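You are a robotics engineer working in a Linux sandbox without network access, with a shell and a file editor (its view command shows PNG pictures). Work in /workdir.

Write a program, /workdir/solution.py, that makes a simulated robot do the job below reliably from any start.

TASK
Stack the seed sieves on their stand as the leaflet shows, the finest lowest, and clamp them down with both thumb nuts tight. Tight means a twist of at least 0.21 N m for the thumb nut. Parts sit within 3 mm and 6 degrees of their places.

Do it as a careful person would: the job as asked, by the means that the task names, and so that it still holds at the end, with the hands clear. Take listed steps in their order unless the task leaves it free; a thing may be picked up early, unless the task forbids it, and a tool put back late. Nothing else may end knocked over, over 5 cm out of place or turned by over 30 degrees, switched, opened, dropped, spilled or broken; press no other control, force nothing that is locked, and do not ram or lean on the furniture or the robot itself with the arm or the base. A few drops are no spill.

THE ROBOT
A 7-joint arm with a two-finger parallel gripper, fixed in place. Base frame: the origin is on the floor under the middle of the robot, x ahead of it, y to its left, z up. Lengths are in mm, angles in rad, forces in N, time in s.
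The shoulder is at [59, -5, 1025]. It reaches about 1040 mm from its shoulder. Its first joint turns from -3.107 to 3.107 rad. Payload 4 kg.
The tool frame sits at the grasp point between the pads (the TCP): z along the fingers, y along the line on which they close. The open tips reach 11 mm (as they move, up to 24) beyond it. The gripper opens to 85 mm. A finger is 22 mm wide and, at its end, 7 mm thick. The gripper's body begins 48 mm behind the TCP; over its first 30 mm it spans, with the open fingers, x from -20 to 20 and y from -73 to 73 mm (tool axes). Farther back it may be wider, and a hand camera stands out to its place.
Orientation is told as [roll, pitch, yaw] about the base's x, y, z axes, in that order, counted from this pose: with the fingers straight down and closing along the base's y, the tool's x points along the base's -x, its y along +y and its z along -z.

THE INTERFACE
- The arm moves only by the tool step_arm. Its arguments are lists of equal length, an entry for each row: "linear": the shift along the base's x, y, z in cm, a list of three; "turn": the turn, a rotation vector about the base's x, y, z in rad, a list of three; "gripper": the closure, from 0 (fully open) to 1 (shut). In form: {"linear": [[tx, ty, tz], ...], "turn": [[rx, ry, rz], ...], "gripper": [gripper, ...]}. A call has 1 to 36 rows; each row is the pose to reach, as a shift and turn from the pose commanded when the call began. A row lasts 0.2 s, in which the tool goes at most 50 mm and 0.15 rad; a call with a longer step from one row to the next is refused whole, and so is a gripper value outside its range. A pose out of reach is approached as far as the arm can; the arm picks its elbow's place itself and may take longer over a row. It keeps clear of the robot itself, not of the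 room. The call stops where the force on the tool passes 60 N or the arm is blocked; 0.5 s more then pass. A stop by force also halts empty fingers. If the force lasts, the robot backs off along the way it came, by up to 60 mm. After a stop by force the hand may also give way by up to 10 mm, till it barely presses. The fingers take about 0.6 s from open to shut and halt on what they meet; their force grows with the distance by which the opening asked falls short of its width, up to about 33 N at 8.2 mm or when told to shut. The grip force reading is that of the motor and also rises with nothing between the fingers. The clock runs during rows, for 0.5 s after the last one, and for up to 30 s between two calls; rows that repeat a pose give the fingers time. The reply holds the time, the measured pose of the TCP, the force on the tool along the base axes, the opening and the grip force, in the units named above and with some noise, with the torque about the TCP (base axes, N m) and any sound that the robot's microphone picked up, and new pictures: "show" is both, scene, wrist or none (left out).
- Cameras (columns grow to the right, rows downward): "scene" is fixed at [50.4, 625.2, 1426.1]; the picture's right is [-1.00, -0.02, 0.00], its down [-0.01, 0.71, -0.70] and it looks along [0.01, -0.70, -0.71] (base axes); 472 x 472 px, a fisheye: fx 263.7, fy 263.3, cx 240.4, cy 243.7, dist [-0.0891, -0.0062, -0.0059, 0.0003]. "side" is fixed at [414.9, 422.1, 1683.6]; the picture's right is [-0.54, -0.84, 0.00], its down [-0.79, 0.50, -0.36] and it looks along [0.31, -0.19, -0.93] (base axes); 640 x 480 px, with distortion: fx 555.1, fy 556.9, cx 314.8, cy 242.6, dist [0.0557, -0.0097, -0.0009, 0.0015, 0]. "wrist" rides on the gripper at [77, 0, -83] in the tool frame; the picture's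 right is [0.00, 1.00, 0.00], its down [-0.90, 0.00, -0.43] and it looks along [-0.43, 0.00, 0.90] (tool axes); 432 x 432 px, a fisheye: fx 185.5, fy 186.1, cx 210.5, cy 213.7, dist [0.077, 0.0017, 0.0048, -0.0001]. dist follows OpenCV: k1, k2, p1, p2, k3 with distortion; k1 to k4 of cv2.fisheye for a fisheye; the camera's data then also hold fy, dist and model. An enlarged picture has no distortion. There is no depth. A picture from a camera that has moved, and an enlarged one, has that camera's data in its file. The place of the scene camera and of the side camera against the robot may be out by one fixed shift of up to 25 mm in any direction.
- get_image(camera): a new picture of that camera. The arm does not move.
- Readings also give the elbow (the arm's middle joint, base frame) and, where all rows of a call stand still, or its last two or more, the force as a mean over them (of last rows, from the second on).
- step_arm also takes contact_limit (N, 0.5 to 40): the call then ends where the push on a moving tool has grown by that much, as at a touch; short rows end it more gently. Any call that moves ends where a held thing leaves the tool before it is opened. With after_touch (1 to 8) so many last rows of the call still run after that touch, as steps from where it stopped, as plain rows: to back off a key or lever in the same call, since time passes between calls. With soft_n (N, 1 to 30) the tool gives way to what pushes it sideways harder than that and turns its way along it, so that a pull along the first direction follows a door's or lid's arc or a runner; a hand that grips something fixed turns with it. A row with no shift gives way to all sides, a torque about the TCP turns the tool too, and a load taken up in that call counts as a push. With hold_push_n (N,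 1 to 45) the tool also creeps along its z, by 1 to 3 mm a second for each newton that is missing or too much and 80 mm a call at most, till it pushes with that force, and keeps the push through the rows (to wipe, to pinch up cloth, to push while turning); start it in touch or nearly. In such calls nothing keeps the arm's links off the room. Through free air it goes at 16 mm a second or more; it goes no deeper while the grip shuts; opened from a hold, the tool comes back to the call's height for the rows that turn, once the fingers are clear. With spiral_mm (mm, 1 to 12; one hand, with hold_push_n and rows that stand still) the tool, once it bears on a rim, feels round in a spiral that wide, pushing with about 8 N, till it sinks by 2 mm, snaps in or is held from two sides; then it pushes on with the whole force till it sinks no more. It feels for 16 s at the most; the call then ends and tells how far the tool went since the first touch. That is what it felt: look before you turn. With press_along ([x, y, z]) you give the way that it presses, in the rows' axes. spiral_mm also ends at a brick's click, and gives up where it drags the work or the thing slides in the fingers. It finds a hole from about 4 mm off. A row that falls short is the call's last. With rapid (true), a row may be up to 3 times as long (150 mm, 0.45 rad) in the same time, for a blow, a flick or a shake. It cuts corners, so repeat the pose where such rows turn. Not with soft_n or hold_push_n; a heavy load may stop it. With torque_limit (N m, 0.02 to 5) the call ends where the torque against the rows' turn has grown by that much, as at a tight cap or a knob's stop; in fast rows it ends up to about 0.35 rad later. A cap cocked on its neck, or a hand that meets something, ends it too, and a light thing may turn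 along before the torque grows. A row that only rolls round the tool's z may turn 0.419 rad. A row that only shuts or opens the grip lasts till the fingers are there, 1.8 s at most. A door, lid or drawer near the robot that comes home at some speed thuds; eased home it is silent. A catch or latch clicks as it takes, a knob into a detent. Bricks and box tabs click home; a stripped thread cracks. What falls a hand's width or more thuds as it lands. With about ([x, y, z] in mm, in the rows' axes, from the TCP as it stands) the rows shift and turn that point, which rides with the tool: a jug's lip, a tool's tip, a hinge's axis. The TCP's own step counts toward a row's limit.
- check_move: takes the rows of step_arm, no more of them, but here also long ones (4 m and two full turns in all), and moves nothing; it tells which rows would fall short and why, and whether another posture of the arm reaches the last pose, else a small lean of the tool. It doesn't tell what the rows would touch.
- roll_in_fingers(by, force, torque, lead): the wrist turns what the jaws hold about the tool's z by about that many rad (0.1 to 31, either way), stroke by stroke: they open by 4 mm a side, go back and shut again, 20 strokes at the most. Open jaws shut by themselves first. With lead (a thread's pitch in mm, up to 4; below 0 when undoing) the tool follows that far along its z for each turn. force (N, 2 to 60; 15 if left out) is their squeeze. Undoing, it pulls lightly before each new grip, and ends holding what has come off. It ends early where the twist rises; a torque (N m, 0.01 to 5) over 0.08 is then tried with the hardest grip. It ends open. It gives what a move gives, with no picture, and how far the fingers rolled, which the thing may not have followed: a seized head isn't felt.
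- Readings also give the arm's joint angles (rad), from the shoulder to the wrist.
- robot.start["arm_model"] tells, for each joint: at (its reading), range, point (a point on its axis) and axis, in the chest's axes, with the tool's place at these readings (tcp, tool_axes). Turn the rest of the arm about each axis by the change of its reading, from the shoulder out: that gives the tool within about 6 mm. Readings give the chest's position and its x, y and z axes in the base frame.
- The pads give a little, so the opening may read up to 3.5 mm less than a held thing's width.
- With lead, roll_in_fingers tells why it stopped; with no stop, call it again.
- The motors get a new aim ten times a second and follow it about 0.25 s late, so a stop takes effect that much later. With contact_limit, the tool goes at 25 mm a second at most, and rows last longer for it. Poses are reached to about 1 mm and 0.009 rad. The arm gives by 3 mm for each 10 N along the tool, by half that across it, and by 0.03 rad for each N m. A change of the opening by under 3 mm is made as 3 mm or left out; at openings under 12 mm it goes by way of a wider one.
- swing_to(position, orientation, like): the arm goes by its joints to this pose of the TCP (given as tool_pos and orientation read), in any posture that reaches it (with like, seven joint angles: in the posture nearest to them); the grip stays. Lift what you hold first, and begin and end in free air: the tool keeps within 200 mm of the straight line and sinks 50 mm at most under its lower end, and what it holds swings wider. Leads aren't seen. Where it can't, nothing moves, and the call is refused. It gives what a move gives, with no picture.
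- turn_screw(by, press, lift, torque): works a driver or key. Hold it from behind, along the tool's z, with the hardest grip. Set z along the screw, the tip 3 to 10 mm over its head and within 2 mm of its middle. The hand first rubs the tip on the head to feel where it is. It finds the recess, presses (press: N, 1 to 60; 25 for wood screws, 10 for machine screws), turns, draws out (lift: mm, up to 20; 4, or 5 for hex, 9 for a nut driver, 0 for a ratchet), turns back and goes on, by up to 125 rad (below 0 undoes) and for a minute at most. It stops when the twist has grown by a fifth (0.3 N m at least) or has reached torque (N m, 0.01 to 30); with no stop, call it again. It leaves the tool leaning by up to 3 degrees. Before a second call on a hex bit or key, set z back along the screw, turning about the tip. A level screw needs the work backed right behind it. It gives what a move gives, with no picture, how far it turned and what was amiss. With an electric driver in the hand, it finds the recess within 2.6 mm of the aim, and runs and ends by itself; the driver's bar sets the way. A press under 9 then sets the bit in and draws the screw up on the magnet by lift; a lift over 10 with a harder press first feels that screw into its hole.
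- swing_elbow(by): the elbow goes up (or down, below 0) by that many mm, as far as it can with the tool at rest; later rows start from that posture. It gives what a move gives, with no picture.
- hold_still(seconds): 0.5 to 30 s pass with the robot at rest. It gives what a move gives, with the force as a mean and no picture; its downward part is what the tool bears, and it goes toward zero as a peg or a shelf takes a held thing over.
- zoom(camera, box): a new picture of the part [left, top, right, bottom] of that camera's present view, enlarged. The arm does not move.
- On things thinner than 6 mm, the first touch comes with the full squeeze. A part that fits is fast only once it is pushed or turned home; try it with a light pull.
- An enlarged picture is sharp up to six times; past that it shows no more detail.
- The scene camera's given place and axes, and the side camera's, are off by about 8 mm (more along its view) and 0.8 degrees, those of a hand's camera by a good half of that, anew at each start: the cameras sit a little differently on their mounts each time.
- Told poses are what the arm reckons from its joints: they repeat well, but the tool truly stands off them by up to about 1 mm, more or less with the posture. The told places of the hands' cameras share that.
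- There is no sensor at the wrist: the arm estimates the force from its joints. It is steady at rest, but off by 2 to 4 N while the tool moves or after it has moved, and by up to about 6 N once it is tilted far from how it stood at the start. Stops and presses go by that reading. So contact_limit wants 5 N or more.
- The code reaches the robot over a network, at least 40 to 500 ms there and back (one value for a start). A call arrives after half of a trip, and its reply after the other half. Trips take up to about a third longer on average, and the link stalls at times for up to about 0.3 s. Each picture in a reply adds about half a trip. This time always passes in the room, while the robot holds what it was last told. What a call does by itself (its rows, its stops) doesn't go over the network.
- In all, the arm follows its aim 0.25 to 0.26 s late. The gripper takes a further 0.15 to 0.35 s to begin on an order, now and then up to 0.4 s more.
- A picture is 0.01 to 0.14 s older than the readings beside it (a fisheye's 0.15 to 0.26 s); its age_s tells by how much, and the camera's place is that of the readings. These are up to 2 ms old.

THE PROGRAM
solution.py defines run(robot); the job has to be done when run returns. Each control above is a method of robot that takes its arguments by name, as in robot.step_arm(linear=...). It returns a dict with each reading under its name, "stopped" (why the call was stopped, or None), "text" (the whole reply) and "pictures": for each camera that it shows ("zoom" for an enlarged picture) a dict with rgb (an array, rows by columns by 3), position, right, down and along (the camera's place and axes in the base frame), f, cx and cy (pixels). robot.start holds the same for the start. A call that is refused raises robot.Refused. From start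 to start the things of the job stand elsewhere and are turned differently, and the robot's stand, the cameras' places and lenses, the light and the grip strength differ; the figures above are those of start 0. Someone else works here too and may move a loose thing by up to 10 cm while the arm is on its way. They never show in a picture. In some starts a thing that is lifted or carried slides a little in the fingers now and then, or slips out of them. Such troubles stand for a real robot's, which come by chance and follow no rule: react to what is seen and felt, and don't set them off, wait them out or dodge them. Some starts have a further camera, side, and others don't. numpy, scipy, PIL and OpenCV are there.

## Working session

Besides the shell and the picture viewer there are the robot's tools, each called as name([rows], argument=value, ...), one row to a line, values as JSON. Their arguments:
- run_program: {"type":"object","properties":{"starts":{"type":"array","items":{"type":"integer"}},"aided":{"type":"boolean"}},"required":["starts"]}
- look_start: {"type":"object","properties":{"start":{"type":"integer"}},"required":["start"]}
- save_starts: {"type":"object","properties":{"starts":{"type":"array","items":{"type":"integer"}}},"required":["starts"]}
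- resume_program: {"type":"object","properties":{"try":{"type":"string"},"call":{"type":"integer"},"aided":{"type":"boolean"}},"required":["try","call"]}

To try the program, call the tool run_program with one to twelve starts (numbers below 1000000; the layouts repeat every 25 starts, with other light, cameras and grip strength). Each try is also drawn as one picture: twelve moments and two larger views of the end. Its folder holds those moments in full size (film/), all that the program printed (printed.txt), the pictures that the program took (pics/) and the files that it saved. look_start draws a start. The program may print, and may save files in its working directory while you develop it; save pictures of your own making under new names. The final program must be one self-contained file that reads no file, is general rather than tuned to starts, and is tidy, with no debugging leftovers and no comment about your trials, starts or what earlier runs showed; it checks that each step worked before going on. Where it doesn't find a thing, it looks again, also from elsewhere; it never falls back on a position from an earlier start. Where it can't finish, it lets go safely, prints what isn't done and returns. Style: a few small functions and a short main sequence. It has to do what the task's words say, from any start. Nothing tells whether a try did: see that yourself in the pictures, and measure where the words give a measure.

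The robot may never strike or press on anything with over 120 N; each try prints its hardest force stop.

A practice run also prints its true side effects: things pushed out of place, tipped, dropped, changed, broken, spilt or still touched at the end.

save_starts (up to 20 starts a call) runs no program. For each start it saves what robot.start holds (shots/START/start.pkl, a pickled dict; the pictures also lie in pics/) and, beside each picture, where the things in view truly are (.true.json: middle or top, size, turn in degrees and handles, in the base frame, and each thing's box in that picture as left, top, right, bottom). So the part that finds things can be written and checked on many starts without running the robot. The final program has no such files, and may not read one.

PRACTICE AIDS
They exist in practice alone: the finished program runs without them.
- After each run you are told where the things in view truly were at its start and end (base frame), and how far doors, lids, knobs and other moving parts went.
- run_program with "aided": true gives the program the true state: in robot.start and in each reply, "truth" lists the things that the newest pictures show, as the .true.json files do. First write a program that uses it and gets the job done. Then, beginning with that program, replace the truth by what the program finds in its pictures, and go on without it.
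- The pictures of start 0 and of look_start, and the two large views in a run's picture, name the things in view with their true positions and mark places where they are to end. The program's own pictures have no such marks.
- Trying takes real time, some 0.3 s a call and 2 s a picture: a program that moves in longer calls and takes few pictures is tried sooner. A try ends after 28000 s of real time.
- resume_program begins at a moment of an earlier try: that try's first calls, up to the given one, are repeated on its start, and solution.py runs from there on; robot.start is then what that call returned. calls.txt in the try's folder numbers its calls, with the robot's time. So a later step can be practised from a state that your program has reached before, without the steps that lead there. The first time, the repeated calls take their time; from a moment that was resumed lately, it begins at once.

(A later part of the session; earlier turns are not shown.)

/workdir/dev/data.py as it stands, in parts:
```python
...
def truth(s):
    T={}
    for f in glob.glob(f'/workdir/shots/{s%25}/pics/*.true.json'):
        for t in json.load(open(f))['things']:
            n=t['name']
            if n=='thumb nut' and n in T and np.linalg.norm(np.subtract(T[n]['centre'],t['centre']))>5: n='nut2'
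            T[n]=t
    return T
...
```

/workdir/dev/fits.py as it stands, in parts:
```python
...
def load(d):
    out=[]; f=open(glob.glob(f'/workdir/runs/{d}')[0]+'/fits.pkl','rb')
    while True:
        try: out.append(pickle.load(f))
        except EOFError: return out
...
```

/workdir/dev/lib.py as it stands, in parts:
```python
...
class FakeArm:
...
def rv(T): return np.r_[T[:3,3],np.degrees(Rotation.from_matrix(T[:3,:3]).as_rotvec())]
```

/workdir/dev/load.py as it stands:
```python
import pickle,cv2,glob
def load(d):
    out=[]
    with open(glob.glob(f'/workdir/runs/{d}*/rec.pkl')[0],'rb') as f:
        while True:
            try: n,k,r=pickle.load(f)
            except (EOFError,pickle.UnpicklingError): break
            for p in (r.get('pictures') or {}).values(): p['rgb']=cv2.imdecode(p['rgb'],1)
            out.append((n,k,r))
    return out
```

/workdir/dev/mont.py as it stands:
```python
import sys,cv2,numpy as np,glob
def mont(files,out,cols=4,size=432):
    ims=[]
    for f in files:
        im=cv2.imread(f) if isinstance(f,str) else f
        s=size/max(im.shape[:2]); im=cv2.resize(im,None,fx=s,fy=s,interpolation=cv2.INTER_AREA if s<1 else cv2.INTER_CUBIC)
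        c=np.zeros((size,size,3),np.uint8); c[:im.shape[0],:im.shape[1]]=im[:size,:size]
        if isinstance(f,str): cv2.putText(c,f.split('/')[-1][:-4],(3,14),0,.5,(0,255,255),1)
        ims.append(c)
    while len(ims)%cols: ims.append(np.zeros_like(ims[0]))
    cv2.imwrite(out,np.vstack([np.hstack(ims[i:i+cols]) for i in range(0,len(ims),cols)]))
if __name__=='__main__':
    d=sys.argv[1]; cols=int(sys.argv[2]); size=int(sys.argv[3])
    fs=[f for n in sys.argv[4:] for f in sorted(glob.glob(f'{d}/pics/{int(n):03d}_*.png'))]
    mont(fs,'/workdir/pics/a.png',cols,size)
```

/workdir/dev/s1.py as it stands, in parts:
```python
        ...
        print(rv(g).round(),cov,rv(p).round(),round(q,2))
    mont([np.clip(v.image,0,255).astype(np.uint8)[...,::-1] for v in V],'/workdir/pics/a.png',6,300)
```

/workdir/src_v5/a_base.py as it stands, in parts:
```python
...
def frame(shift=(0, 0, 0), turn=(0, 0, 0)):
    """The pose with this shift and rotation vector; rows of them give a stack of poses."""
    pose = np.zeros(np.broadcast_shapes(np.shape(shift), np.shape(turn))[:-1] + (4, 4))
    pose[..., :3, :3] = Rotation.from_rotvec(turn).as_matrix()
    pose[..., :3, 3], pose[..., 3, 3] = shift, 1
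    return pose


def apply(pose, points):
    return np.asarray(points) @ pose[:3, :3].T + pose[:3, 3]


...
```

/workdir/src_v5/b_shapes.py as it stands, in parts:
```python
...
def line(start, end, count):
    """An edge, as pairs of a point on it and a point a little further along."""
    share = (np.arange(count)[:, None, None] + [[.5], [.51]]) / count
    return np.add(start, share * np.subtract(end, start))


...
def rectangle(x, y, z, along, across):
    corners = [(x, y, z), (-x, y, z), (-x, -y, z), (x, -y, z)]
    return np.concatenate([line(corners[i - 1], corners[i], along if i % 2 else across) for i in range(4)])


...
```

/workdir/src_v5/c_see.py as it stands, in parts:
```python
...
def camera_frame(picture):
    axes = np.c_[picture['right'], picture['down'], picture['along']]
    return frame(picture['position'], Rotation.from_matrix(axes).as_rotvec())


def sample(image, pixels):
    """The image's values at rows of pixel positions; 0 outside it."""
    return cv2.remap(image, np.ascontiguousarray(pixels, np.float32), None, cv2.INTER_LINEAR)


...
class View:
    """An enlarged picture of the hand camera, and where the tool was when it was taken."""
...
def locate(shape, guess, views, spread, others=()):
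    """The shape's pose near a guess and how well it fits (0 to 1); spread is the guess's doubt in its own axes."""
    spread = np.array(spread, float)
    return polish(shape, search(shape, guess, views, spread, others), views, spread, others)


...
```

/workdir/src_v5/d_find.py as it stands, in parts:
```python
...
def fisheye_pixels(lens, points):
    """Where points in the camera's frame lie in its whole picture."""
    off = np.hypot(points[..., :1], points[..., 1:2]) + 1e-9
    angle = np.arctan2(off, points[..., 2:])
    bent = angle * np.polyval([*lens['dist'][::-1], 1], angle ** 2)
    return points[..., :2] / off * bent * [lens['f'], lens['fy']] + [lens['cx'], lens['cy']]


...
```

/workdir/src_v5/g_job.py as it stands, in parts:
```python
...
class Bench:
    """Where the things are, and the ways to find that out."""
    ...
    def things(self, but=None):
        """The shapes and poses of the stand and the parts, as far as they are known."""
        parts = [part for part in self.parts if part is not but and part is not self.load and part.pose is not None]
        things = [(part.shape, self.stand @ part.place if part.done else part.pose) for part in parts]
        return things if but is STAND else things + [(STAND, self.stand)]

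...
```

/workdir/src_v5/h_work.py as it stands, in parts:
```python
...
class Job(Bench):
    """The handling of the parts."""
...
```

View /workdir/runs/038_start1015/film.png

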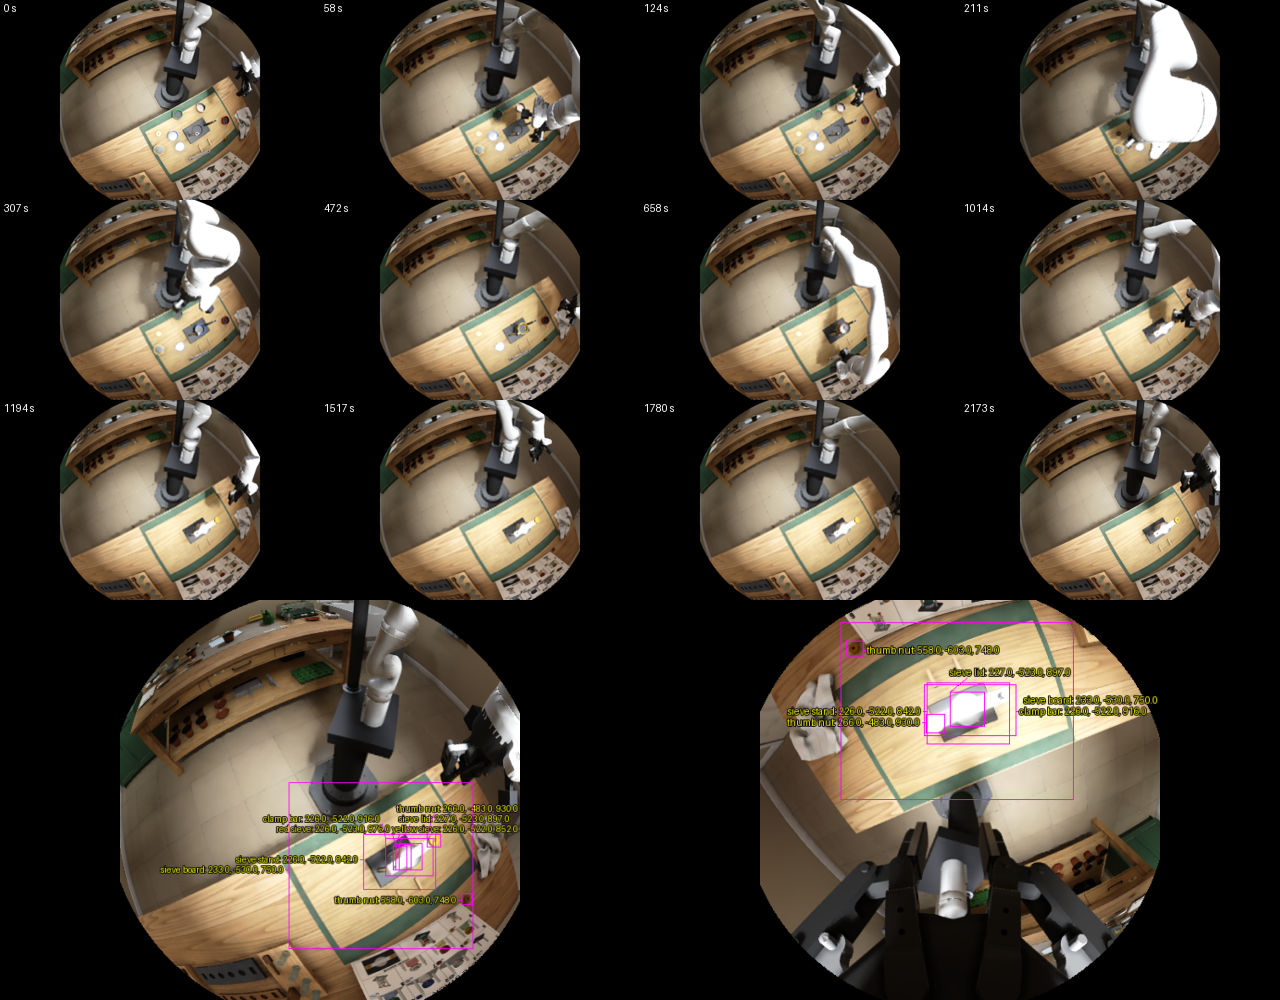

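```bash
cd /workdir && ls shots | head -50 | tr '\n' ' '; ls shots/0 shots/0/pics; python - <<'E'
import json,glob
t=json.load(open(glob.glob('shots/0/pics/*scene*.true.json')[0]))
for x in (t if isinstance(t,list) else t.get('things',t)): print(x)
E
```

```text
0 1 10 11 12 13 14 15 16 17 18 19 2 20 21 22 23 24 3 4 5 6 7 8 9 shots/0:
pics
start.pkl

shots/0/pics:
000_scene.json
000_scene.png
000_scene.true.json
000_side.json
000_side.png
000_side.true.json
000_wrist.json
000_wrist.png
000_wrist.true.json
{'name': 'sieve stand', 'centre': [679.0, 240.0, 842.0], 'size': [150.0, 100.0, 185.0], 'yaw': -90.0, 'tilt': 0, 'foot_top_z': [749.0, 934.0], 'box': [40, 250, 90, 318]}
{'name': 'catch pan', 'centre': [622.0, 385.0, 764.0], 'size': [58.0, 58.0, 30.0], 'yaw': -63.0, 'tilt': 0, 'foot_top_z': [749.0, 779.0], 'box': [59, 319, 80, 342]}
{'name': 'blue sieve', 'centre': [659.0, -15.0, 764.0], 'size': [58.0, 58.0, 30.0], 'yaw': 154.0, 'tilt': 0, 'foot_top_z': [749.0, 779.0], 'box': [88, 236, 101, 250]}
{'name': 'green sieve', 'centre': [797.0, 446.0, 764.0], 'size': [58.0, 58.0, 30.0], 'yaw': 29.0, 'tilt': 0, 'foot_top_z': [749.0, 779.0], 'box': [27, 322, 45, 346]}
{'name': 'yellow sieve', 'centre': [577.0, 231.0, 764.0], 'size': [58.0, 58.0, 30.0], 'yaw': 178.0, 'tilt': 0, 'foot_top_z': [749.0, 779.0], 'box': [81, 285, 99, 305]}
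{'name': 'red sieve', 'centre': [772.0, 361.0, 764.0], 'size': [58.0, 58.0, 30.0], 'yaw': 96.0, 'tilt': 0, 'foot_top_z': [749.0, 779.0], 'box': [36, 306, 53, 327]}
{'name': 'sieve lid', 'centre': [709.0, 105.0, 761.0], 'size': [58.0, 58.0, 24.0], 'yaw': -90.0, 'tilt': 0, 'foot_top_z': [749.0, 773.0], 'box': [70, 260, 82, 274]}
{'name': 'clamp bar', 'centre': [781.0, 15.0, 755.0], 'size': [144.0, 24.0, 12.0], 'yaw': -82.0, 'tilt': 0, 'foot_top_z': [749.0, 761.0], 'box': [65, 237, 79, 264]}
{'name': 'thumb nut', 'centre': [519.0, 424.0, 749.0], 'size': [28.0, 28.0, 16.0], 'yaw': -55.0, 'tilt': 0, 'foot_top_z': [741.0, 758.0], 'box': [86, 343, 97, 355]}
{'name': 'thumb nut', 'centre': [576.0, 134.0, 757.0], 'size': [28.0, 28.0, 16.0], 'yaw': -136.0, 'tilt': 0, 'foot_top_z': [749.0, 765.0], 'box': [95, 270, 102, 279]}
{'name': 'sieve board', 'centre': [689.0, 240.0, 750.0], 'size': [540.0, 310.0, 18.0], 'yaw': -90.0, 'tilt': 0, 'foot_top_z': [741.0, 759.0], 'box': [15, 244, 137, 386]}
```

```bash
cd /workdir && ls runs/038_start1015/pics | tail -60 | tr '\n' ' '; grep -n "" runs/038_start1015/calls.txt | sed -n '400,470p' | tr '\n' ';'
```

```text
899_zoom.json 899_zoom.png 900_zoom.json 900_zoom.png 901_zoom.json 901_zoom.png 903_zoom.json 903_zoom.png 905_zoom.json 905_zoom.png 907_zoom.json 907_zoom.png 913_zoom.json 913_zoom.png 914_zoom.json 914_zoom.png 915_zoom.json 915_zoom.png 916_zoom.json 916_zoom.png 917_zoom.json 917_zoom.png 918_zoom.json 918_zoom.png 920_zoom.json 920_zoom.png 921_zoom.json 921_zoom.png 922_zoom.json 922_zoom.png 923_zoom.json 923_zoom.png 924_zoom.json 924_zoom.png 925_zoom.json 925_zoom.png 927_zoom.json 927_zoom.png 928_zoom.json 928_zoom.png 929_zoom.json 929_zoom.png 930_zoom.json 930_zoom.png 931_zoom.json 931_zoom.png 932_zoom.json 932_zoom.png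 934_zoom.json 934_zoom.png 935_zoom.json 935_zoom.png 936_zoom.json 936_zoom.png 937_zoom.json 937_zoom.png 938_zoom.json 938_zoom.png 939_zoom.json 939_zoom.png 400:400 1133.1 s step_arm;401:401 1135.0 s step_arm;402:402 1136.3 s step_arm;403:403 1137.8 s step_arm;404:404 1141.0 s step_arm;405:405 1141.5 s zoom;406:406 1142.1 s zoom;407:407 1142.7 s zoom;408:408 1143.4 s zoom;409:409 1144.0 s zoom;410:410 1144.6 s zoom;411:411 1147.0 s step_arm;412:412 1147.4 s zoom;413:413 1148.0 s zoom;414:414 1148.7 s zoom;415:415 1149.2 s zoom;416:416 1149.8 s zoom;417:417 1150.4 s zoom;418:418 1152.2 s step_arm;419:419 1152.6 s zoom;420:420 1153.2 s zoom;421:421 1153.8 s zoom;422:422 1154.4 s zoom;423:423 1155.0 s zoom;424:424 1155.5 s zoom;425:425 1158.2 s step_arm;426:426 1158.6 s zoom;427:427 1159.2 s zoom;428:428 1159.8 s zoom;429:429 1160.5 s zoom;430:430 1161.1 s zoom;431:431 1161.7 s zoom;432:432 1193.6 s step_arm;433:433 1194.0 s zoom;434:434 1197.5 s step_arm;435:435 1198.0 s zoom;436:436 1202.5 s step_arm;437:437 1203.0 s zoom;438:438 1213.3 s step_arm;439:439 1214.6 s step_arm;440:440 1215.9 s step_arm;441:441 1219.3 s step_arm;442:442 1219.7 s zoom;443:443 1220.3 s zoom;444:444 1220.9 s zoom;445:445 1221.5 s zoom;446:446 1222.1 s zoom;447:447 1222.7 s zoom;448:448 1225.4 s step_arm;449:449 1225.8 s zoom;450:450 1226.4 s zoom;451:451 1227.0 s zoom;452:452 1227.6 s zoom;453:453 1228.2 s zoom;454:454 1228.9 s zoom;455:455 1231.0 s step_arm;456:456 1231.4 s zoom;457:457 1231.9 s zoom;458:458 1232.5 s zoom;459:459 1233.1 s zoom;460:460 1233.7 s zoom;461:461 1234.2 s zoom;462:462 1236.8 s step_arm;463:463 1237.3 s zoom;464:464 1237.8 s zoom;465:465 1238.5 s zoom;466:466 1239.2 s zoom;467:467 1239.7 s zoom;468:468 1240.3 s zoom;469:469 1272.1 s step_arm;470:470 1272.6 s zoom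;
```

```bash
cd /workdir && ls runs | sed 's/_start.*//' | uniq -c | tail -8; ls runs/038_start1015/pics | head -8; cat runs/038_start1015/pics/$(ls runs/038_start1015/pics | grep wrist.json | head -2 | tail -1); ls dev
```

```text
     12 031
      1 032
     12 033
      1 034
     12 035
     12 036
     12 037
     12 038
000_scene.json
000_scene.png
000_side.json
000_side.png
000_wrist.json
000_wrist.png
005_wrist.json
005_wrist.png
{"position": [171.3, -563.4, 1255.8], "right": [-0.9819, -0.1894, 0.002], "down": [-0.1883, 0.9775, 0.0959], "along": [-0.0201, 0.0938, -0.9954], "f": 185.5, "cx": 210.5, "cy": 213.7, "fy": 186.1, "dist": [0.077, 0.0017, 0.0048, -0.0001], "model": "fisheye", "age_s": 0.218}b1.py
b2.out
b2.pkl
b2.py
bias.py
c1.py
c2.py
c3.py
c4.pkl
c4.py
c5.py
c6.py
cal.pkl
col.py
col2.py
col3.py
col4.py
col5.py
col6.py
collect.py
creep.py
data.py
debug.py
disc.py
ed.py
elbow.py
fits.py
flip.py
he7.npy
he7b.npy
lib.py
load.py
mont.py
nut2.py
nutdim.py
offs.py
offs2.py
only.py
p1.pkl
p1.py
p2.py
p3.py
p4.py
p5.py
p6.py
p7.py
p8.py
proto.py
raw.py
rec.py
refit.py
rerec.py
s1.py
s2.py
s3.py
s4.out
s4.py
s5.py
s6.py
scale.py
sumlog.py
t.py
t1.py
t2.py
t3.py
t4.py
t5.py
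t6.py
under.py
```

```bash
cd /workdir/dev && export OMP_NUM_THREADS=1 OPENBLAS_NUM_THREADS=1 && cat lib.py | head -60; cat s5.py; cat p6.py
```

```text
from data import *
import time
for _f in sorted(glob.glob('/workdir/src/?_*.py')): exec(compile(open(_f).read(),_f,'exec'))
class FakeArm:
    def __init__(s,start):
        s.width=85.; P=frame(start['tool_pos'],Rotation.from_euler('xyz',start['orientation']).as_rotvec())@np.diag([-1.,1,-1,1])
        s.told_mount=inv(P)@camera_frame(start['pictures']['wrist']); s.mount=s.told_mount.copy()
def draw(view,items,k=1):
    im=cv2.resize(np.clip(view.image,0,255).astype(np.uint8)[...,::-1],None,fx=k,fy=k,interpolation=cv2.INTER_CUBIC)
    for shape,pose in items:
        e=view.visible(shape,pose,())
        for u in view.project(apply(pose,e[:,0])): cv2.circle(im,tuple(np.int32(((u+.5)*k-.5)*16)),14,(255,0,255),-1,cv2.LINE_AA,4)
    return im
def stand_truth(s):
    t=truth(s)['sieve stand']; return frame([*t['centre'][:2],749],(0,0,np.radians(t['yaw'])))
def rv(T): return np.r_[T[:3,3],np.degrees(Rotation.from_matrix(T[:3,:3]).as_rotvec())]
from s1 import *
for d in sorted(sum([glob.glob('/workdir/runs/'+a) for a in sys.argv[1:]],[])):
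    L=load(d.split('/')[-1])
    for ov in L:
        if ov['label']=='overview' and ov['stand'] is not None and sum(p[2] for p in ov['parts'])>=5:
            job,V,vol,T=setup(d.split('/')[-1],ov['i']); job.stand=ov['stand']
            gs=candidates(STAND,STAND.lies,vol,job.board,3)+[job.stand]
            print(d[-12:],ov['i'],sum(p[2] for p in ov['parts']),*[[(round(q,2),round(distance(p,job.stand))) for p,q in [locate(STAND,g,V,STAND.doubt,o) for g in gs]] for o in ((),job.things(STAND))],flush=True)
from lib import *
cal=pickle.load(open('cal.pkl','rb')); P=pickle.load(open('p1.pkl','rb'))
class R:
    def __init__(s,start): s.start=start
def desc(hold,k,w):
    e=Rotation.from_matrix((hold@frame(turn=(np.pi,0,0)))[:3,:3]).as_euler('YXZ')
    g=apply(hold,[0,0,fingertip(w)-6-w/2*np.sin(abs(e[1]))])
    return ''.join(f'{n}{v:.2f}' for n,v in zip('pr',e) if abs(v)>.01)+(str(g.round().tolist()) if k is BARS else '')
def one(s):
    D=data(s); arm=Arm(R(D['start'])); job=Job(arm); job.board,job.stand,poses=P[s]; out=f'{s}:'; t=time.time(); T=truth(s)
    for p,q in zip(job.parts,poses): p.pose=q
    job.board[2,3]=job.stand[2,3]=749.3
    job.parts[6].pose[2,3]=T['clamp bar']['centre'][2]+.3
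    for p in job.parts:
        k=p.kind; out+=' '+p.name[:3]
        if p.kind is BARS:
            for x in STUDS:
                top=tool_frame(apply(job.stand,[x,0,215]),0)
                if not arm.reaches(top):
                    pull=arm.near(top,15)[:3,3]-top[:3,3]; pull*=min(1,42/norm(pull)); job.stand=frame(pull)@job.stand; out+=f'[pull {norm(pull):.0f} gap {min(min(so.gap(apply(inv(job.stand)@o.pose,o.shape.points)) for so in STAND.solids) for o in job.parts[6:]):.0f}]'
        for n in range(3):
            c=job.plan_pick(p)
            if not c: out+=' NOGRASP'; break
            tool,H=c; hold,flat=H.tool,H.square; arm.width=H.width; out+=f'({desc(hold,k,H.width)})' if desc(hold,k,H.width) else ''
            job.load,job.held=p,inv(hold); arm.pose=job.way_up(tool)[1]
            if flat and job.plan_seat(p): job.load=None; break
            c=job.plan_park(p)
            job.load=None
            if not c: out+=' NOPARK'; break
            out+=f'>park{np.degrees(tilt(c[0]@job.held)):.0f}'; p.pose=level(c[0]@job.held); p.pose[2,3]=job.board[2,3]-p.shape.points[:,2].min()
        p.done=True
    print(out,f'{time.time()-t:.0f}s',flush=True)
from multiprocessing import Pool
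Pool(2).map(one,[int(a) for a in sys.argv[1:]] or STARTS,1)
```

```bash
cd /workdir/dev && export OMP_NUM_THREADS=1 OPENBLAS_NUM_THREADS=1 && cat s1.py; cat data.py; cat > ortho.py <<'E'
from lib import *
import json,sys,os
def pic(path):
    j=json.load(open(path[:-3]+'json')); j['rgb']=cv2.imread(path); return j
outs=[]
for d in sys.argv[1:]:
    s=int(d.split('start')[1])%25
    t=truth(s)['sieve board']
    B=frame([*t['centre'][:2],749],(0,0,np.radians(t['yaw'])))
    if B[:2,1]@B[:2,3]<0: B=B@frame(turn=(0,0,np.pi))
    p=pic(sorted(glob.glob(f'/workdir/runs/{d}/pics/*wrist.png'))[1])
    xs=np.arange(-600,600,2.5); ys=np.arange(500,-350,-2.5)
    X,Y=np.meshgrid(xs,ys); P=apply(inv(camera_frame(p))@B,np.dstack([X,Y,0*X-9]))
    im=sample(p['rgb'],fisheye_pixels(p,P))
    for y in (-200,0,200,300,400): cv2.line(im,(0,int((500-y)/2.5)),(20,int((500-y)/2.5)),(255,0,255),1); cv2.putText(im,str(y),(22,int((500-y)/2.5)+4),0,.4,(255,0,255))
    cv2.rectangle(im,(int((600-330)/2.5),int((500-240)/2.5)),(int((600+330)/2.5),int((500+230)/2.5)),(255,0,0),1)
    cv2.putText(im,d,(100,335),0,.5,(255,255,255))
    outs.append(im)
while len(outs)%3: outs.append(0*outs[0])
cv2.imwrite('/workdir/pics/a.png',np.vstack([np.hstack(outs[i:i+3]) for i in range(0,len(outs),3)]))
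E
python ortho.py $(ls ../runs | grep ^038)
```

```text
# replay a recorded survey: s1.py run overview_index [shapes]
from fits import *
from lib import rv
class Rb:
    pass
def setup(run,i):
    L=load(run); ov=[r for r in L if r['i']==i][0]; sc=[r for r in L if r['i']==-i][-1]
    ov=dict(ov,mount=sc['mount']); V=views(ov)
    job=Job.__new__(Job); Bench.__init__(job,V[0].arm); job.board=sc['board'].copy(); job.stand=sc['stand']
    for p,(pose,h,d) in zip(job.parts,ov['parts']): p.pose,p.handled,p.done=pose,h,d
    if ov['load']: job.load=[p for p in job.parts if p.name==ov['load']][0]; job.held=ov['held']
    vol=edge_volume(V,job.board); job.board[2,3]=job.stand[2,3]
    return job,V,vol,{t['name']+str(k):t for k,t in enumerate(ov['truth'])}
if __name__=='__main__':
    job,V,vol,T=setup(sys.argv[1],int(sys.argv[2]))
    for n,t in T.items(): print(n,t.get('centre'),t.get('yaw'),t.get('tilt'))
    print('stand',rv(job.stand).round(),'board',rv(job.board).round())
    for g in candidates(BAR,BAR.lies,vol,job.board,16):
        close=[v for v in V if v.frames(v.project(g[:3,3]))]
        cov=covers(STAND,job.stand,g)
        p,q=recognise(BAR,g,close,[(STAND,job.stand)],.65,False) if not cov else (g,0)
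        print(rv(g).round(),cov,rv(p).round(),round(q,2))
    mont([np.clip(v.image,0,255).astype(np.uint8)[...,::-1] for v in V],'/workdir/pics/a.png',6,300)
import sys,json,glob,pickle,os; sys.path[:0]=['/workdir/dev','/workdir/src']
import numpy as np,cv2
from load import load
from mont import mont
np.set_printoptions(suppress=True,precision=2,linewidth=170)
STARTS=[s for s in range(50,75) if s!=68]
BOARD_={0:(689,240,-90),1:(689,140,-90),2:(639,140,-90),3:(639,140,-90),4:(639,140,-90),5:(583,141,-90),6:(689,40,-90),7:(589,40,-90),8:(739,40,-90),9:(583,89,-91),10:(689,140,-90),11:(651,242,-90),12:(689,90,-90),13:(546,254,-45),14:(689,140,-90),15:(233,-530,-135),16:(539,315,-46),17:(644,139,-89),18:(639,190,-90),19:(639,190,-90),20:(602,40,-90),21:(689,140,-90),22:(685,37,-90),23:(639,190,-90),24:(639,240,-90)}
def truth(s):
    T={}
    for f in glob.glob(f'/workdir/shots/{s%25}/pics/*.true.json'):
        for t in json.load(open(f))['things']:
            n=t['name']
            if n=='thumb nut' and n in T and np.linalg.norm(np.subtract(T[n]['centre'],t['centre']))>5: n='nut2'
            T[n]=t
    return T
def data(s):
    L=load(f'01[45]_start{s}')
    Z=[r['pictures']['zoom'] for n,k,r in L if n=='zoom']; G=[r['pictures']['wrist'] for n,k,r in L if n=='get_image']
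    return dict(start=L[0][2],wide=Z[:2],fish=G,survey=Z[2:26],calib=Z[26:41],close=Z[41:])Traceback (most recent call last):
  File "/workdir/dev/ortho.py", line 8, in <module>
    t=truth(s)['sieve board']
      ~~~~~~~~^^^^^^^^^^^^^^^
KeyError: 'sieve board'
```

View /workdir/pics/a.png

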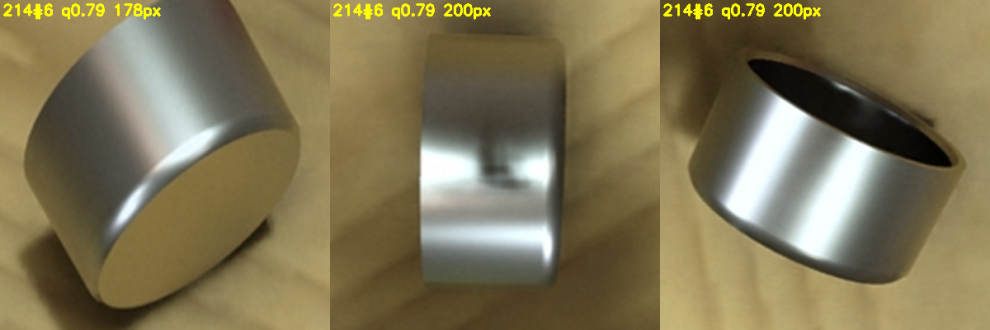

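```bash
cd /workdir/dev && export OMP_NUM_THREADS=1 OPENBLAS_NUM_THREADS=1 && sed -i "s/t=truth(s)\['sieve board'\]/t=dict(centre=BOARD_[s][:2],yaw=BOARD_[s][2])/" ortho.py && python ortho.py $(ls ../runs | grep ^038)
```

```text
(no output)
```

View /workdir/pics/a.png

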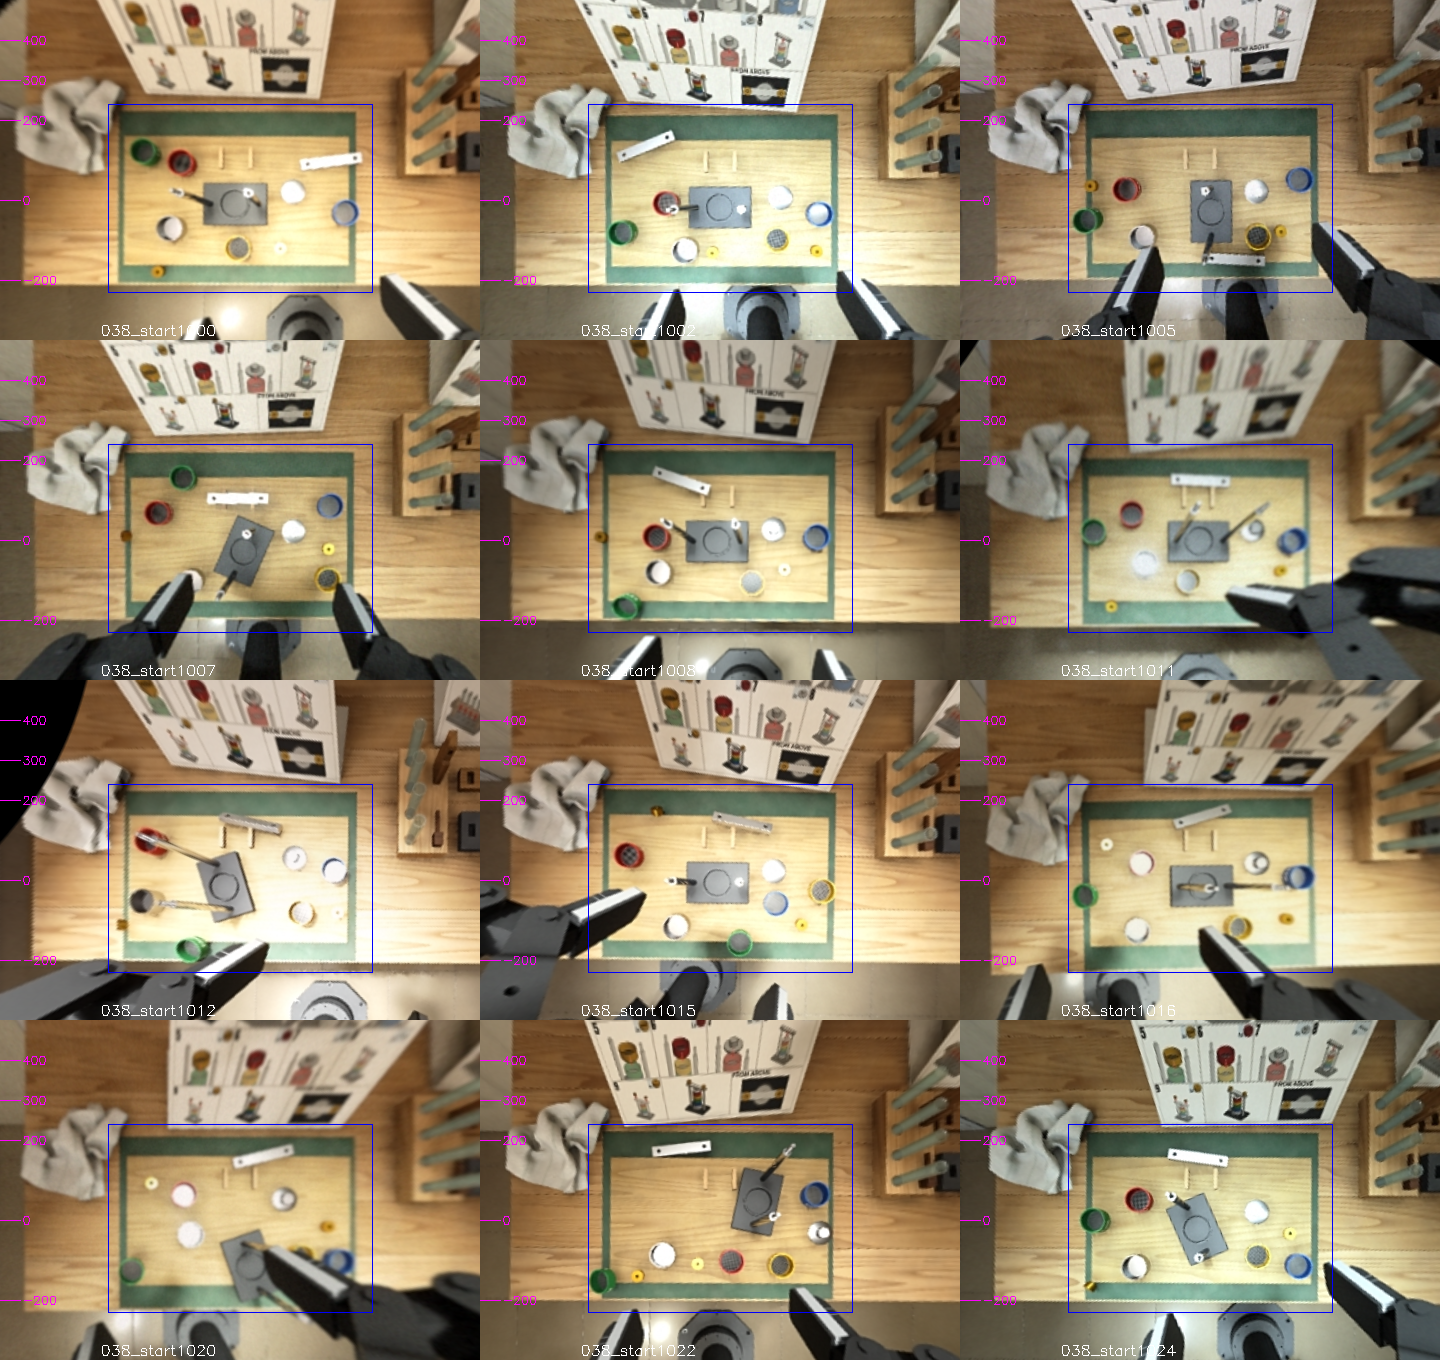

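```bash
cd /workdir && awk '{printf "%s:%s ", $1, substr($4,1,2)}' runs/038_start1024/calls.txt | fold -w 200; echo; cat runs/038_start1024/pics/3[0-9][0-9]_zoom.json | head -c 600; cat dev/offs.py; cat dev/fits.py
```

```text
1:st 2:sw 3:st 4:ge 5:st 6:ge 7:st 8:st 9:st 10:st 11:zo 12:zo 13:zo 14:zo 15:zo 16:zo 17:st 18:zo 19:zo 20:zo 21:zo 22:zo 23:zo 24:st 25:zo 26:zo 27:zo 28:zo 29:zo 30:zo 31:st 32:zo 33:zo 34:zo 35:zo
 36:zo 37:zo 38:st 39:zo 40:zo 41:zo 42:st 43:zo 44:zo 45:zo 46:st 47:zo 48:zo 49:zo 50:st 51:zo 52:zo 53:zo 54:st 55:zo 56:zo 57:zo 58:st 59:zo 60:st 61:zo 62:st 63:zo 64:st 65:st 66:st 67:zo 68:st 6
9:st 70:st 71:zo 72:st 73:zo 74:zo 75:zo 76:st 77:zo 78:st 79:st 80:st 81:st 82:st 83:zo 84:st 85:st 86:st 87:st 88:zo 89:st 90:zo 91:st 92:zo 93:st 94:zo 95:st 96:zo 97:st 98:zo 99:st 100:st 101:st 1
02:zo 103:st 104:st 105:st 106:zo 107:st 108:zo 109:zo 110:zo 111:st 112:zo 113:st 114:st 115:st 116:st 117:st 118:zo 119:st 120:st 121:st 122:st 123:zo 124:st 125:zo 126:st 127:zo 128:st 129:zo 130:s
t 131:zo 132:st 133:zo 134:st 135:st 136:st 137:st 138:zo 139:st 140:st 141:st 142:st 143:zo 144:st 145:zo 146:zo 147:zo 148:st 149:zo 150:st 151:st 152:st 153:st 154:zo 155:st 156:st 157:st 158:st 15
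9:zo 160:st 161:zo 162:st 163:zo 164:st 165:zo 166:st 167:zo 168:st 169:zo 170:st 171:st 172:st 173:zo 174:st 175:st 176:st 177:zo 178:st 179:zo 180:zo 181:zo 182:st 183:zo 184:st 185:st 186:st 187:st
 188:st 189:zo 190:st 191:st 192:st 193:st 194:zo 195:st 196:zo 197:st 198:zo 199:st 200:sw 201:st 202:zo 203:st 204:zo 205:st 206:zo 207:st 208:st 209:st 210:st 211:zo 212:st 213:st 214:st 215:st 216
:zo 217:st 218:zo 219:zo 220:zo 221:st 222:zo 223:st 224:st 225:st 226:st 227:st 228:zo 229:st 230:st 231:st 232:st 233:zo 234:st 235:zo 236:st 237:zo 238:st 239:zo 240:st 241:zo 242:st 243:zo 244:st 
245:st 246:st 247:zo 248:st 249:st 250:st 251:zo 252:st 253:st 254:zo 255:zo 256:zo 257:st 258:zo 259:st 260:st 261:st 262:st 263:st 264:zo 265:st 266:st 267:st 268:st 269:zo 270:st 271:zo 272:st 273:
zo 274:st 275:zo 276:st 277:zo 278:st 279:zo 280:st 281:st 282:st 283:zo 284:st 285:st 286:st 287:st 288:st 289:st 290:st 291:st 292:zo 293:zo 294:zo 295:zo 296:zo 297:zo 298:st 299:zo 300:zo 301:zo 3
02:zo 303:zo 304:zo 305:st 306:zo 307:zo 308:zo 309:zo 310:zo 311:zo 312:st 313:zo 314:zo 315:zo 316:zo 317:zo 318:zo 319:st 320:zo 321:st 322:zo 323:st 324:zo 325:st 326:st 327:st 328:st 329:zo 330:s
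t 331:st 332:st 333:st 334:zo 335:st 336:zo 337:zo 338:zo 339:st 340:zo 341:st 342:st 343:st 344:st 345:st 346:zo 347:st 348:st 349:st 350:st 351:sw 352:st 353:zo 354:st 355:zo 356:st 357:zo 358:st 35
9:zo 360:st 361:zo 362:st 363:zo 364:st 365:st 366:st 367:zo 368:st 369:st 370:st 371:zo 372:st 373:zo 374:zo 375:zo 376:st 377:zo 378:st 379:st 380:st 381:st 382:st 383:zo 384:st 385:st 386:st 387:st
 388:zo 389:st 390:zo 391:st 392:zo 393:st 394:st 395:zo 396:zo 397:zo 398:st 399:st 400:st 401:st 402:st 403:ro 404:ro 405:ro 406:ro 407:st 408:st 409:zo 410:st 411:zo 412:st 413:zo 414:st 415:zo 416
:st 417:zo 418:st 419:zo 420:st 421:st 422:st 423:st 424:zo 425:st 426:st 427:st 428:zo 429:st 430:zo 431:zo 432:zo 433:st 434:zo 435:st 436:st 437:st 438:st 439:st 440:zo 441:st 442:st 443:st 444:st 
445:st 446:zo 447:st 448:zo 449:st 450:zo 451:st 452:st 453:zo 454:zo 455:zo 456:st 457:ro 458:ro 459:ro 460:ro 461:st 462:st 463:zo 464:st 465:zo 466:st 467:zo 468:st 469:st 470:st 471:st 472:sw 
{"position": [535.1, 210.1, 1080.3], "right": [0.4066, -0.9136, -0.0027], "down": [-0.9043, -0.4029, 0.1411], "along": [-0.13, -0.0549, -0.99], "f": 377.7, "cx": 206.4, "cy": 521.8, "age_s": 0.224}{"position": [680.9, 205.4, 1061.6], "right": [-0.5503, -0.835, 0.0015], "down": [-0.7521, 0.4964, 0.4336], "along": [-0.3628, 0.2374, -0.9011], "f": 473.0, "cx": 205.1, "cy": 221.1, "age_s": 0.25}{"position": [628.2, 323.0, 1062.4], "right": [0.988, -0.1546, 0.0042], "down": [-0.1413, -0.8916, 0.4302], "along": [-0.0627, -0.4256, -0.9027], "f": 473.0, "cx": 211.1, "cy": 221.0, "age_s": 0.24}{"positiimport glob,re,sys,pickle,numpy as np
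np.set_printoptions(suppress=True,precision=1,linewidth=200)
names=['catch pan','blue sieve','green sieve','yellow sieve','red sieve','lid','clamp bar']
A=[];B=[]
for d in sorted(sum([glob.glob('runs/'+p) for p in sys.argv[1:]],[])):
    off={};cur=None
    for l in open(d+'/log.txt'):
        m=re.search(r'ADVANCE (.*) j',l)
        if m: cur=m.group(1)
        m=re.search(r'off place \[(.*)\]',l)
        if m: off[cur]=np.array(m.group(1).split(),float)
    f=open(d+'/fits.pkl','rb'); T={}
    while True:
        try: r=pickle.load(f)
        except EOFError: break
        for t in r.get('truth') or []:
            if 'centre' in t: T[t['name']]=np.array(t['centre'])
    if not all(n in off for n in names): continue
    a=[np.hypot(*off[n][:2]) for n in names]
    b=[np.hypot(*(T['sieve lid' if n=='lid' else n]-T['sieve stand'])[:2]) for n in names] if T else [0]*7
    A.append(a);B.append(b)
    print(d[5:],np.array(a),np.array(b),off['lid'][:2])
print(np.mean(A,0),np.max(A,0),np.mean(B,0),np.max(B,0))
from lib import *
import pickle,sys
from mont import mont
def load(d):
    out=[]; f=open(glob.glob(f'/workdir/runs/{d}')[0]+'/fits.pkl','rb')
    while True:
        try: out.append(pickle.load(f))
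        except EOFError: return out
class A: pass
def views(r,scale=None):
    vs=[]
    for jpg,tool,focal,centre,width,*carried in r['views']:
        a=A(); a.mount=r['mount']; a.width=width
        v=View.__new__(View); v.arm=a; v.blockers=[(hand_solids(width)[:-1],tool)]+[(globals()[n].solids,tool@h) for n,h in (carried or [[]])[0]]; v.tool=tool; v.focal=focal; v.centre=centre
        raw=cv2.imdecode(jpg,1)
        if scale and v.scale(r['pose'][:3,3])>scale:
            k=int(len(raw)*scale/v.scale(r['pose'][:3,3]))/len(raw); raw=cv2.resize(raw,None,fx=k,fy=k,interpolation=cv2.INTER_AREA); v.focal*=k; v.centre=(centre+.5)*k-.5
        v.image=cv2.GaussianBlur(raw.astype(np.float32),(0,0),.7); v.field=edge_field(v.image); vs.append(v)
    return vs
def others(r): return [(globals()[n],p) for n,p in r['others']]
if __name__=='__main__':
    ims=[]
    for a in sys.argv[3:]:
        d,ii=a.split(':'); R={r['i']:r for r in load('*'+d)}
        for i in ii.split(','):
            r=R[int(i)]
            for v in views(r):
                im=draw(v,[(globals()[r['shape']],r['pose'])]); cv2.putText(im,f"{d[-3:]}#{i} q{r['q']:.2f}",(3,18),0,.6,(0,255,255),2); ims.append(im)
    mont(ims,'/workdir/pics/a.png',int(sys.argv[1]),int(sys.argv[2]))
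```

View /workdir/runs/038_start1024/film.png

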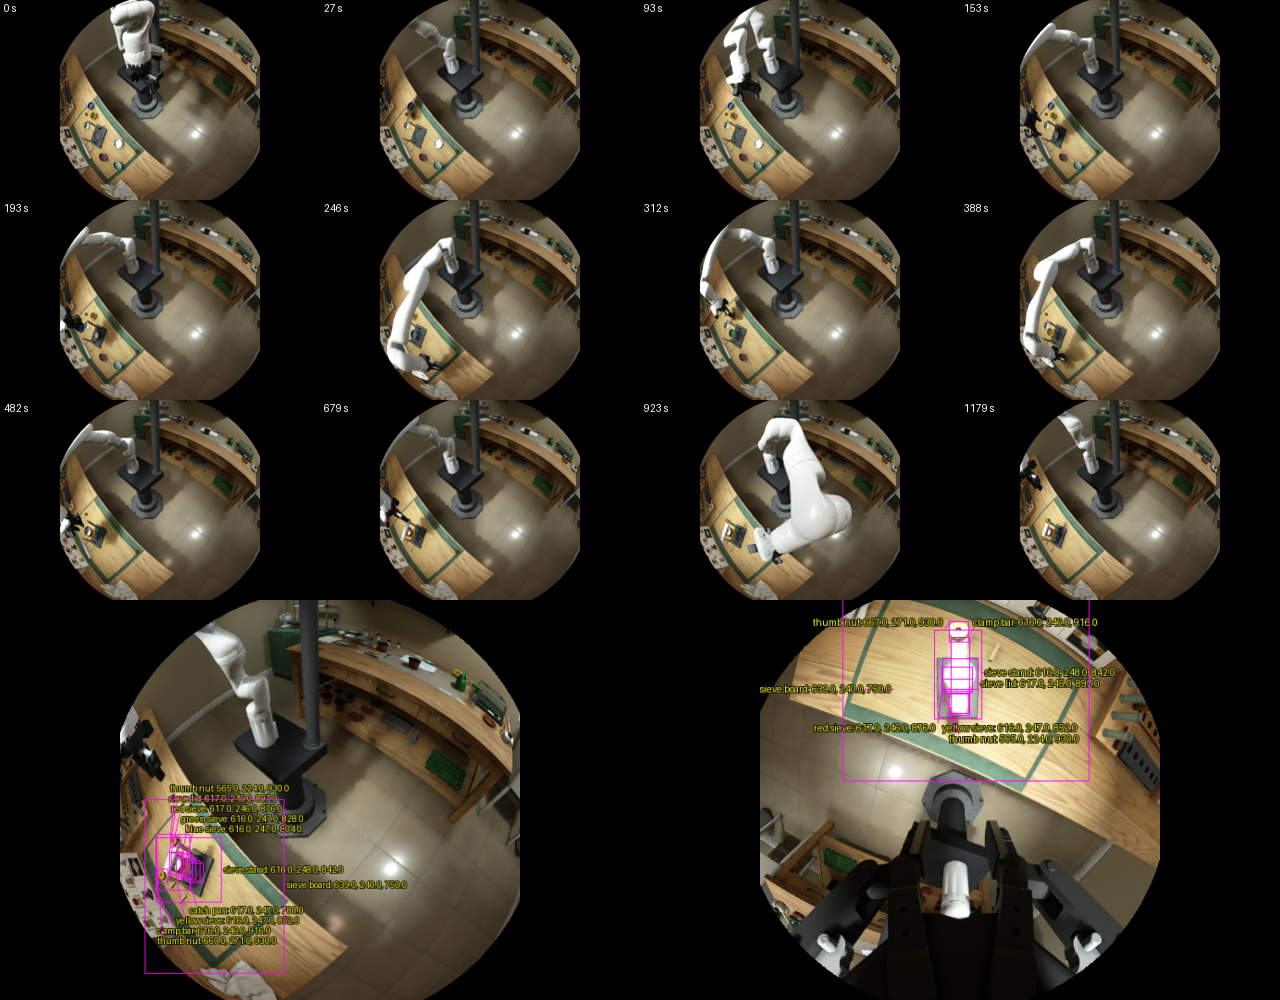

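```bash
cd /workdir/dev && export OMP_NUM_THREADS=1 OPENBLAS_NUM_THREADS=1 && cat > replay.py <<'E'
from lib import *
class Run:
    def __init__(s,d):
        s.d=f'/workdir/runs/{d}/pics/'; s.layout=int(d.split('start')[1])%25
        p=s.pic(0,'wrist'); st=pickle.load(open(f'/workdir/shots/{s.layout}/start.pkl','rb'))
        s.arm=FakeArm(st); s.arm.width=70
    def pic(s,n,cam='zoom'):
        j=json.load(open(f'{s.d}{n:03d}_{cam}.json')); j['rgb']=cv2.imread(f'{s.d}{n:03d}_{cam}.png')[...,::-1].copy(); return j
    def views(s,ns): return [View(s.pic(n),s.arm,[]) for n in ns]
    def calibrate(s,first,stand):
        job=Job.__new__(Job); Bench.__init__(job,s.arm); job.stand=stand
        job.calibration_views=lambda:[s.views(range(first+4*i,first+4*i+3)) for i in range(5)]
        job.calibrate(); return job
if __name__=='__main__':
    r=Run('038_start1024'); t=truth(24)['sieve stand']
    job=r.calibrate(39,frame([*t['centre'][:2],749],(0,0,np.radians(t['yaw']))))
    print(rv(job.stand),t['centre'])
    for name,ns,k,done in (('pan',(88,90,92),0,0),('blue',(123,125,127),1,1),('green',(159,161,163),2,2),('yellow',(194,196,198),3,3),('red',(233,235,237),4,4),('lid',(269,271,273),5,5),('lid survey',[n for a in (292,299,306,313) for n in range(a,a+6)],5,5),('lid, bar on',(353,355,357),5,7),('lid, nut on',(388,390,392),5,7),('lid, tight1',(409,411,413),5,7),('lid, nut2',(446,448,450),5,7),('lid, tight2',(463,465,467),5,7),('bar',(353,355,357),6,7),('bar',(388,390,392),6,7),('bar',(409,411,413),6,7),('bar',(463,465,467),6,7)):
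        for i,p in enumerate(job.parts): p.done=i<done; p.pose=job.stand@p.place if i<done else None
        part=job.parts[k]; V=r.views(ns)
        pose,q=locate(part.shape,job.stand@part.place,V,(2,2,1,.02,.02,.001),job.things(part))
        print(name,(pose-job.stand@part.place)[:3,3],round(q,2))
E
python replay.py
```

```text
Traceback (most recent call last):
  File "/workdir/dev/replay.py", line 16, in <module>
    job=r.calibrate(39,frame([*t['centre'][:2],749],(0,0,np.radians(t['yaw']))))
  File "/workdir/dev/replay.py", line 13, in calibrate
    job.calibrate(); return job
    ~~~~~~~~~~~~~^^
  File "/workdir/src/g_job.py", line 143, in calibrate
    arm, groups = self.arm, self.calibration_views()
                            ~~~~~~~~~~~~~~~~~~~~~~^^
  File "/workdir/dev/replay.py", line 12, in <lambda>
    job.calibration_views=lambda:[s.views(range(first+4*i,first+4*i+3)) for i in range(5)]
                                  ~~~~~~~^^^^^^^^^^^^^^^^^^^^^^^^^^^^^^
  File "/workdir/dev/replay.py", line 9, in views
    def views(s,ns): return [View(s.pic(n),s.arm,[]) for n in ns]
                                  ~~~~~^^^
  File "/workdir/dev/replay.py", line 8, in pic
    j=json.load(open(f'{s.d}{n:03d}_{cam}.json')); j['rgb']=cv2.imread(f'{s.d}{n:03d}_{cam}.png')[...,::-1].copy(); return j
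                ~~~~^^^^^^^^^^^^^^^^^^^^^^^^^^^^
FileNotFoundError: [Errno 2] No such file or directory: '/workdir/runs/038_start1024/pics/043_zoom.json'
```

```bash
cd /workdir/runs/038_start1024; ls pics | grep png | sed 's/_zoom.png//' | tr '\n' ' '; head -12 calls.txt
```

```text
000_scene.png 000_side.png 000_wrist.png 005_wrist.png 007_wrist.png 013 014 015 016 017 019 021 022 023 024 025 026 029 030 031 032 033 034 036 037 038 039 040 041 044 045 046 048 049 050 053 054 055 057 058 060 062 063 064 067 069 072 077 082 084 085 086 089 096 101 104 106 109 111 113 119 123 126 127 128 130 137 143 145 147 150 152 154 160 165 168 169 170 172 178 183 185 187 190 192 194 199 203 205 206 207 210 216 221 224 226 230 232 235 240 246 248 249 250 252 258 264 266 268 270 272 275 279 283 287 288 289 291 297 302 304 307 309 311 313 317 327 328 329 330 331 332 334 335 336 337 338 339 341 342 343 344 345 346 348 349 350 351 352 353 356 358 360 365 371 373 374 375 377 383 390 393 395 397 399 401 405 410 412 413 414 416 422 427 429 431 435 436 437 452 454 456 458 460 462 467 472 474 475 476 478 484 490 492 494 497 498 499 510 512 514 1 2.4 s step_arm
2 8.9 s swing_to
3 10.6 s step_arm
4 10.7 s get_image
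5 13.5 s step_arm
6 13.6 s get_image
7 16.0 s step_arm
8 17.1 s step_arm
9 18.9 s step_arm
10 20.2 s step_arm
11 20.3 s zoom
12 20.6 s zoom
```

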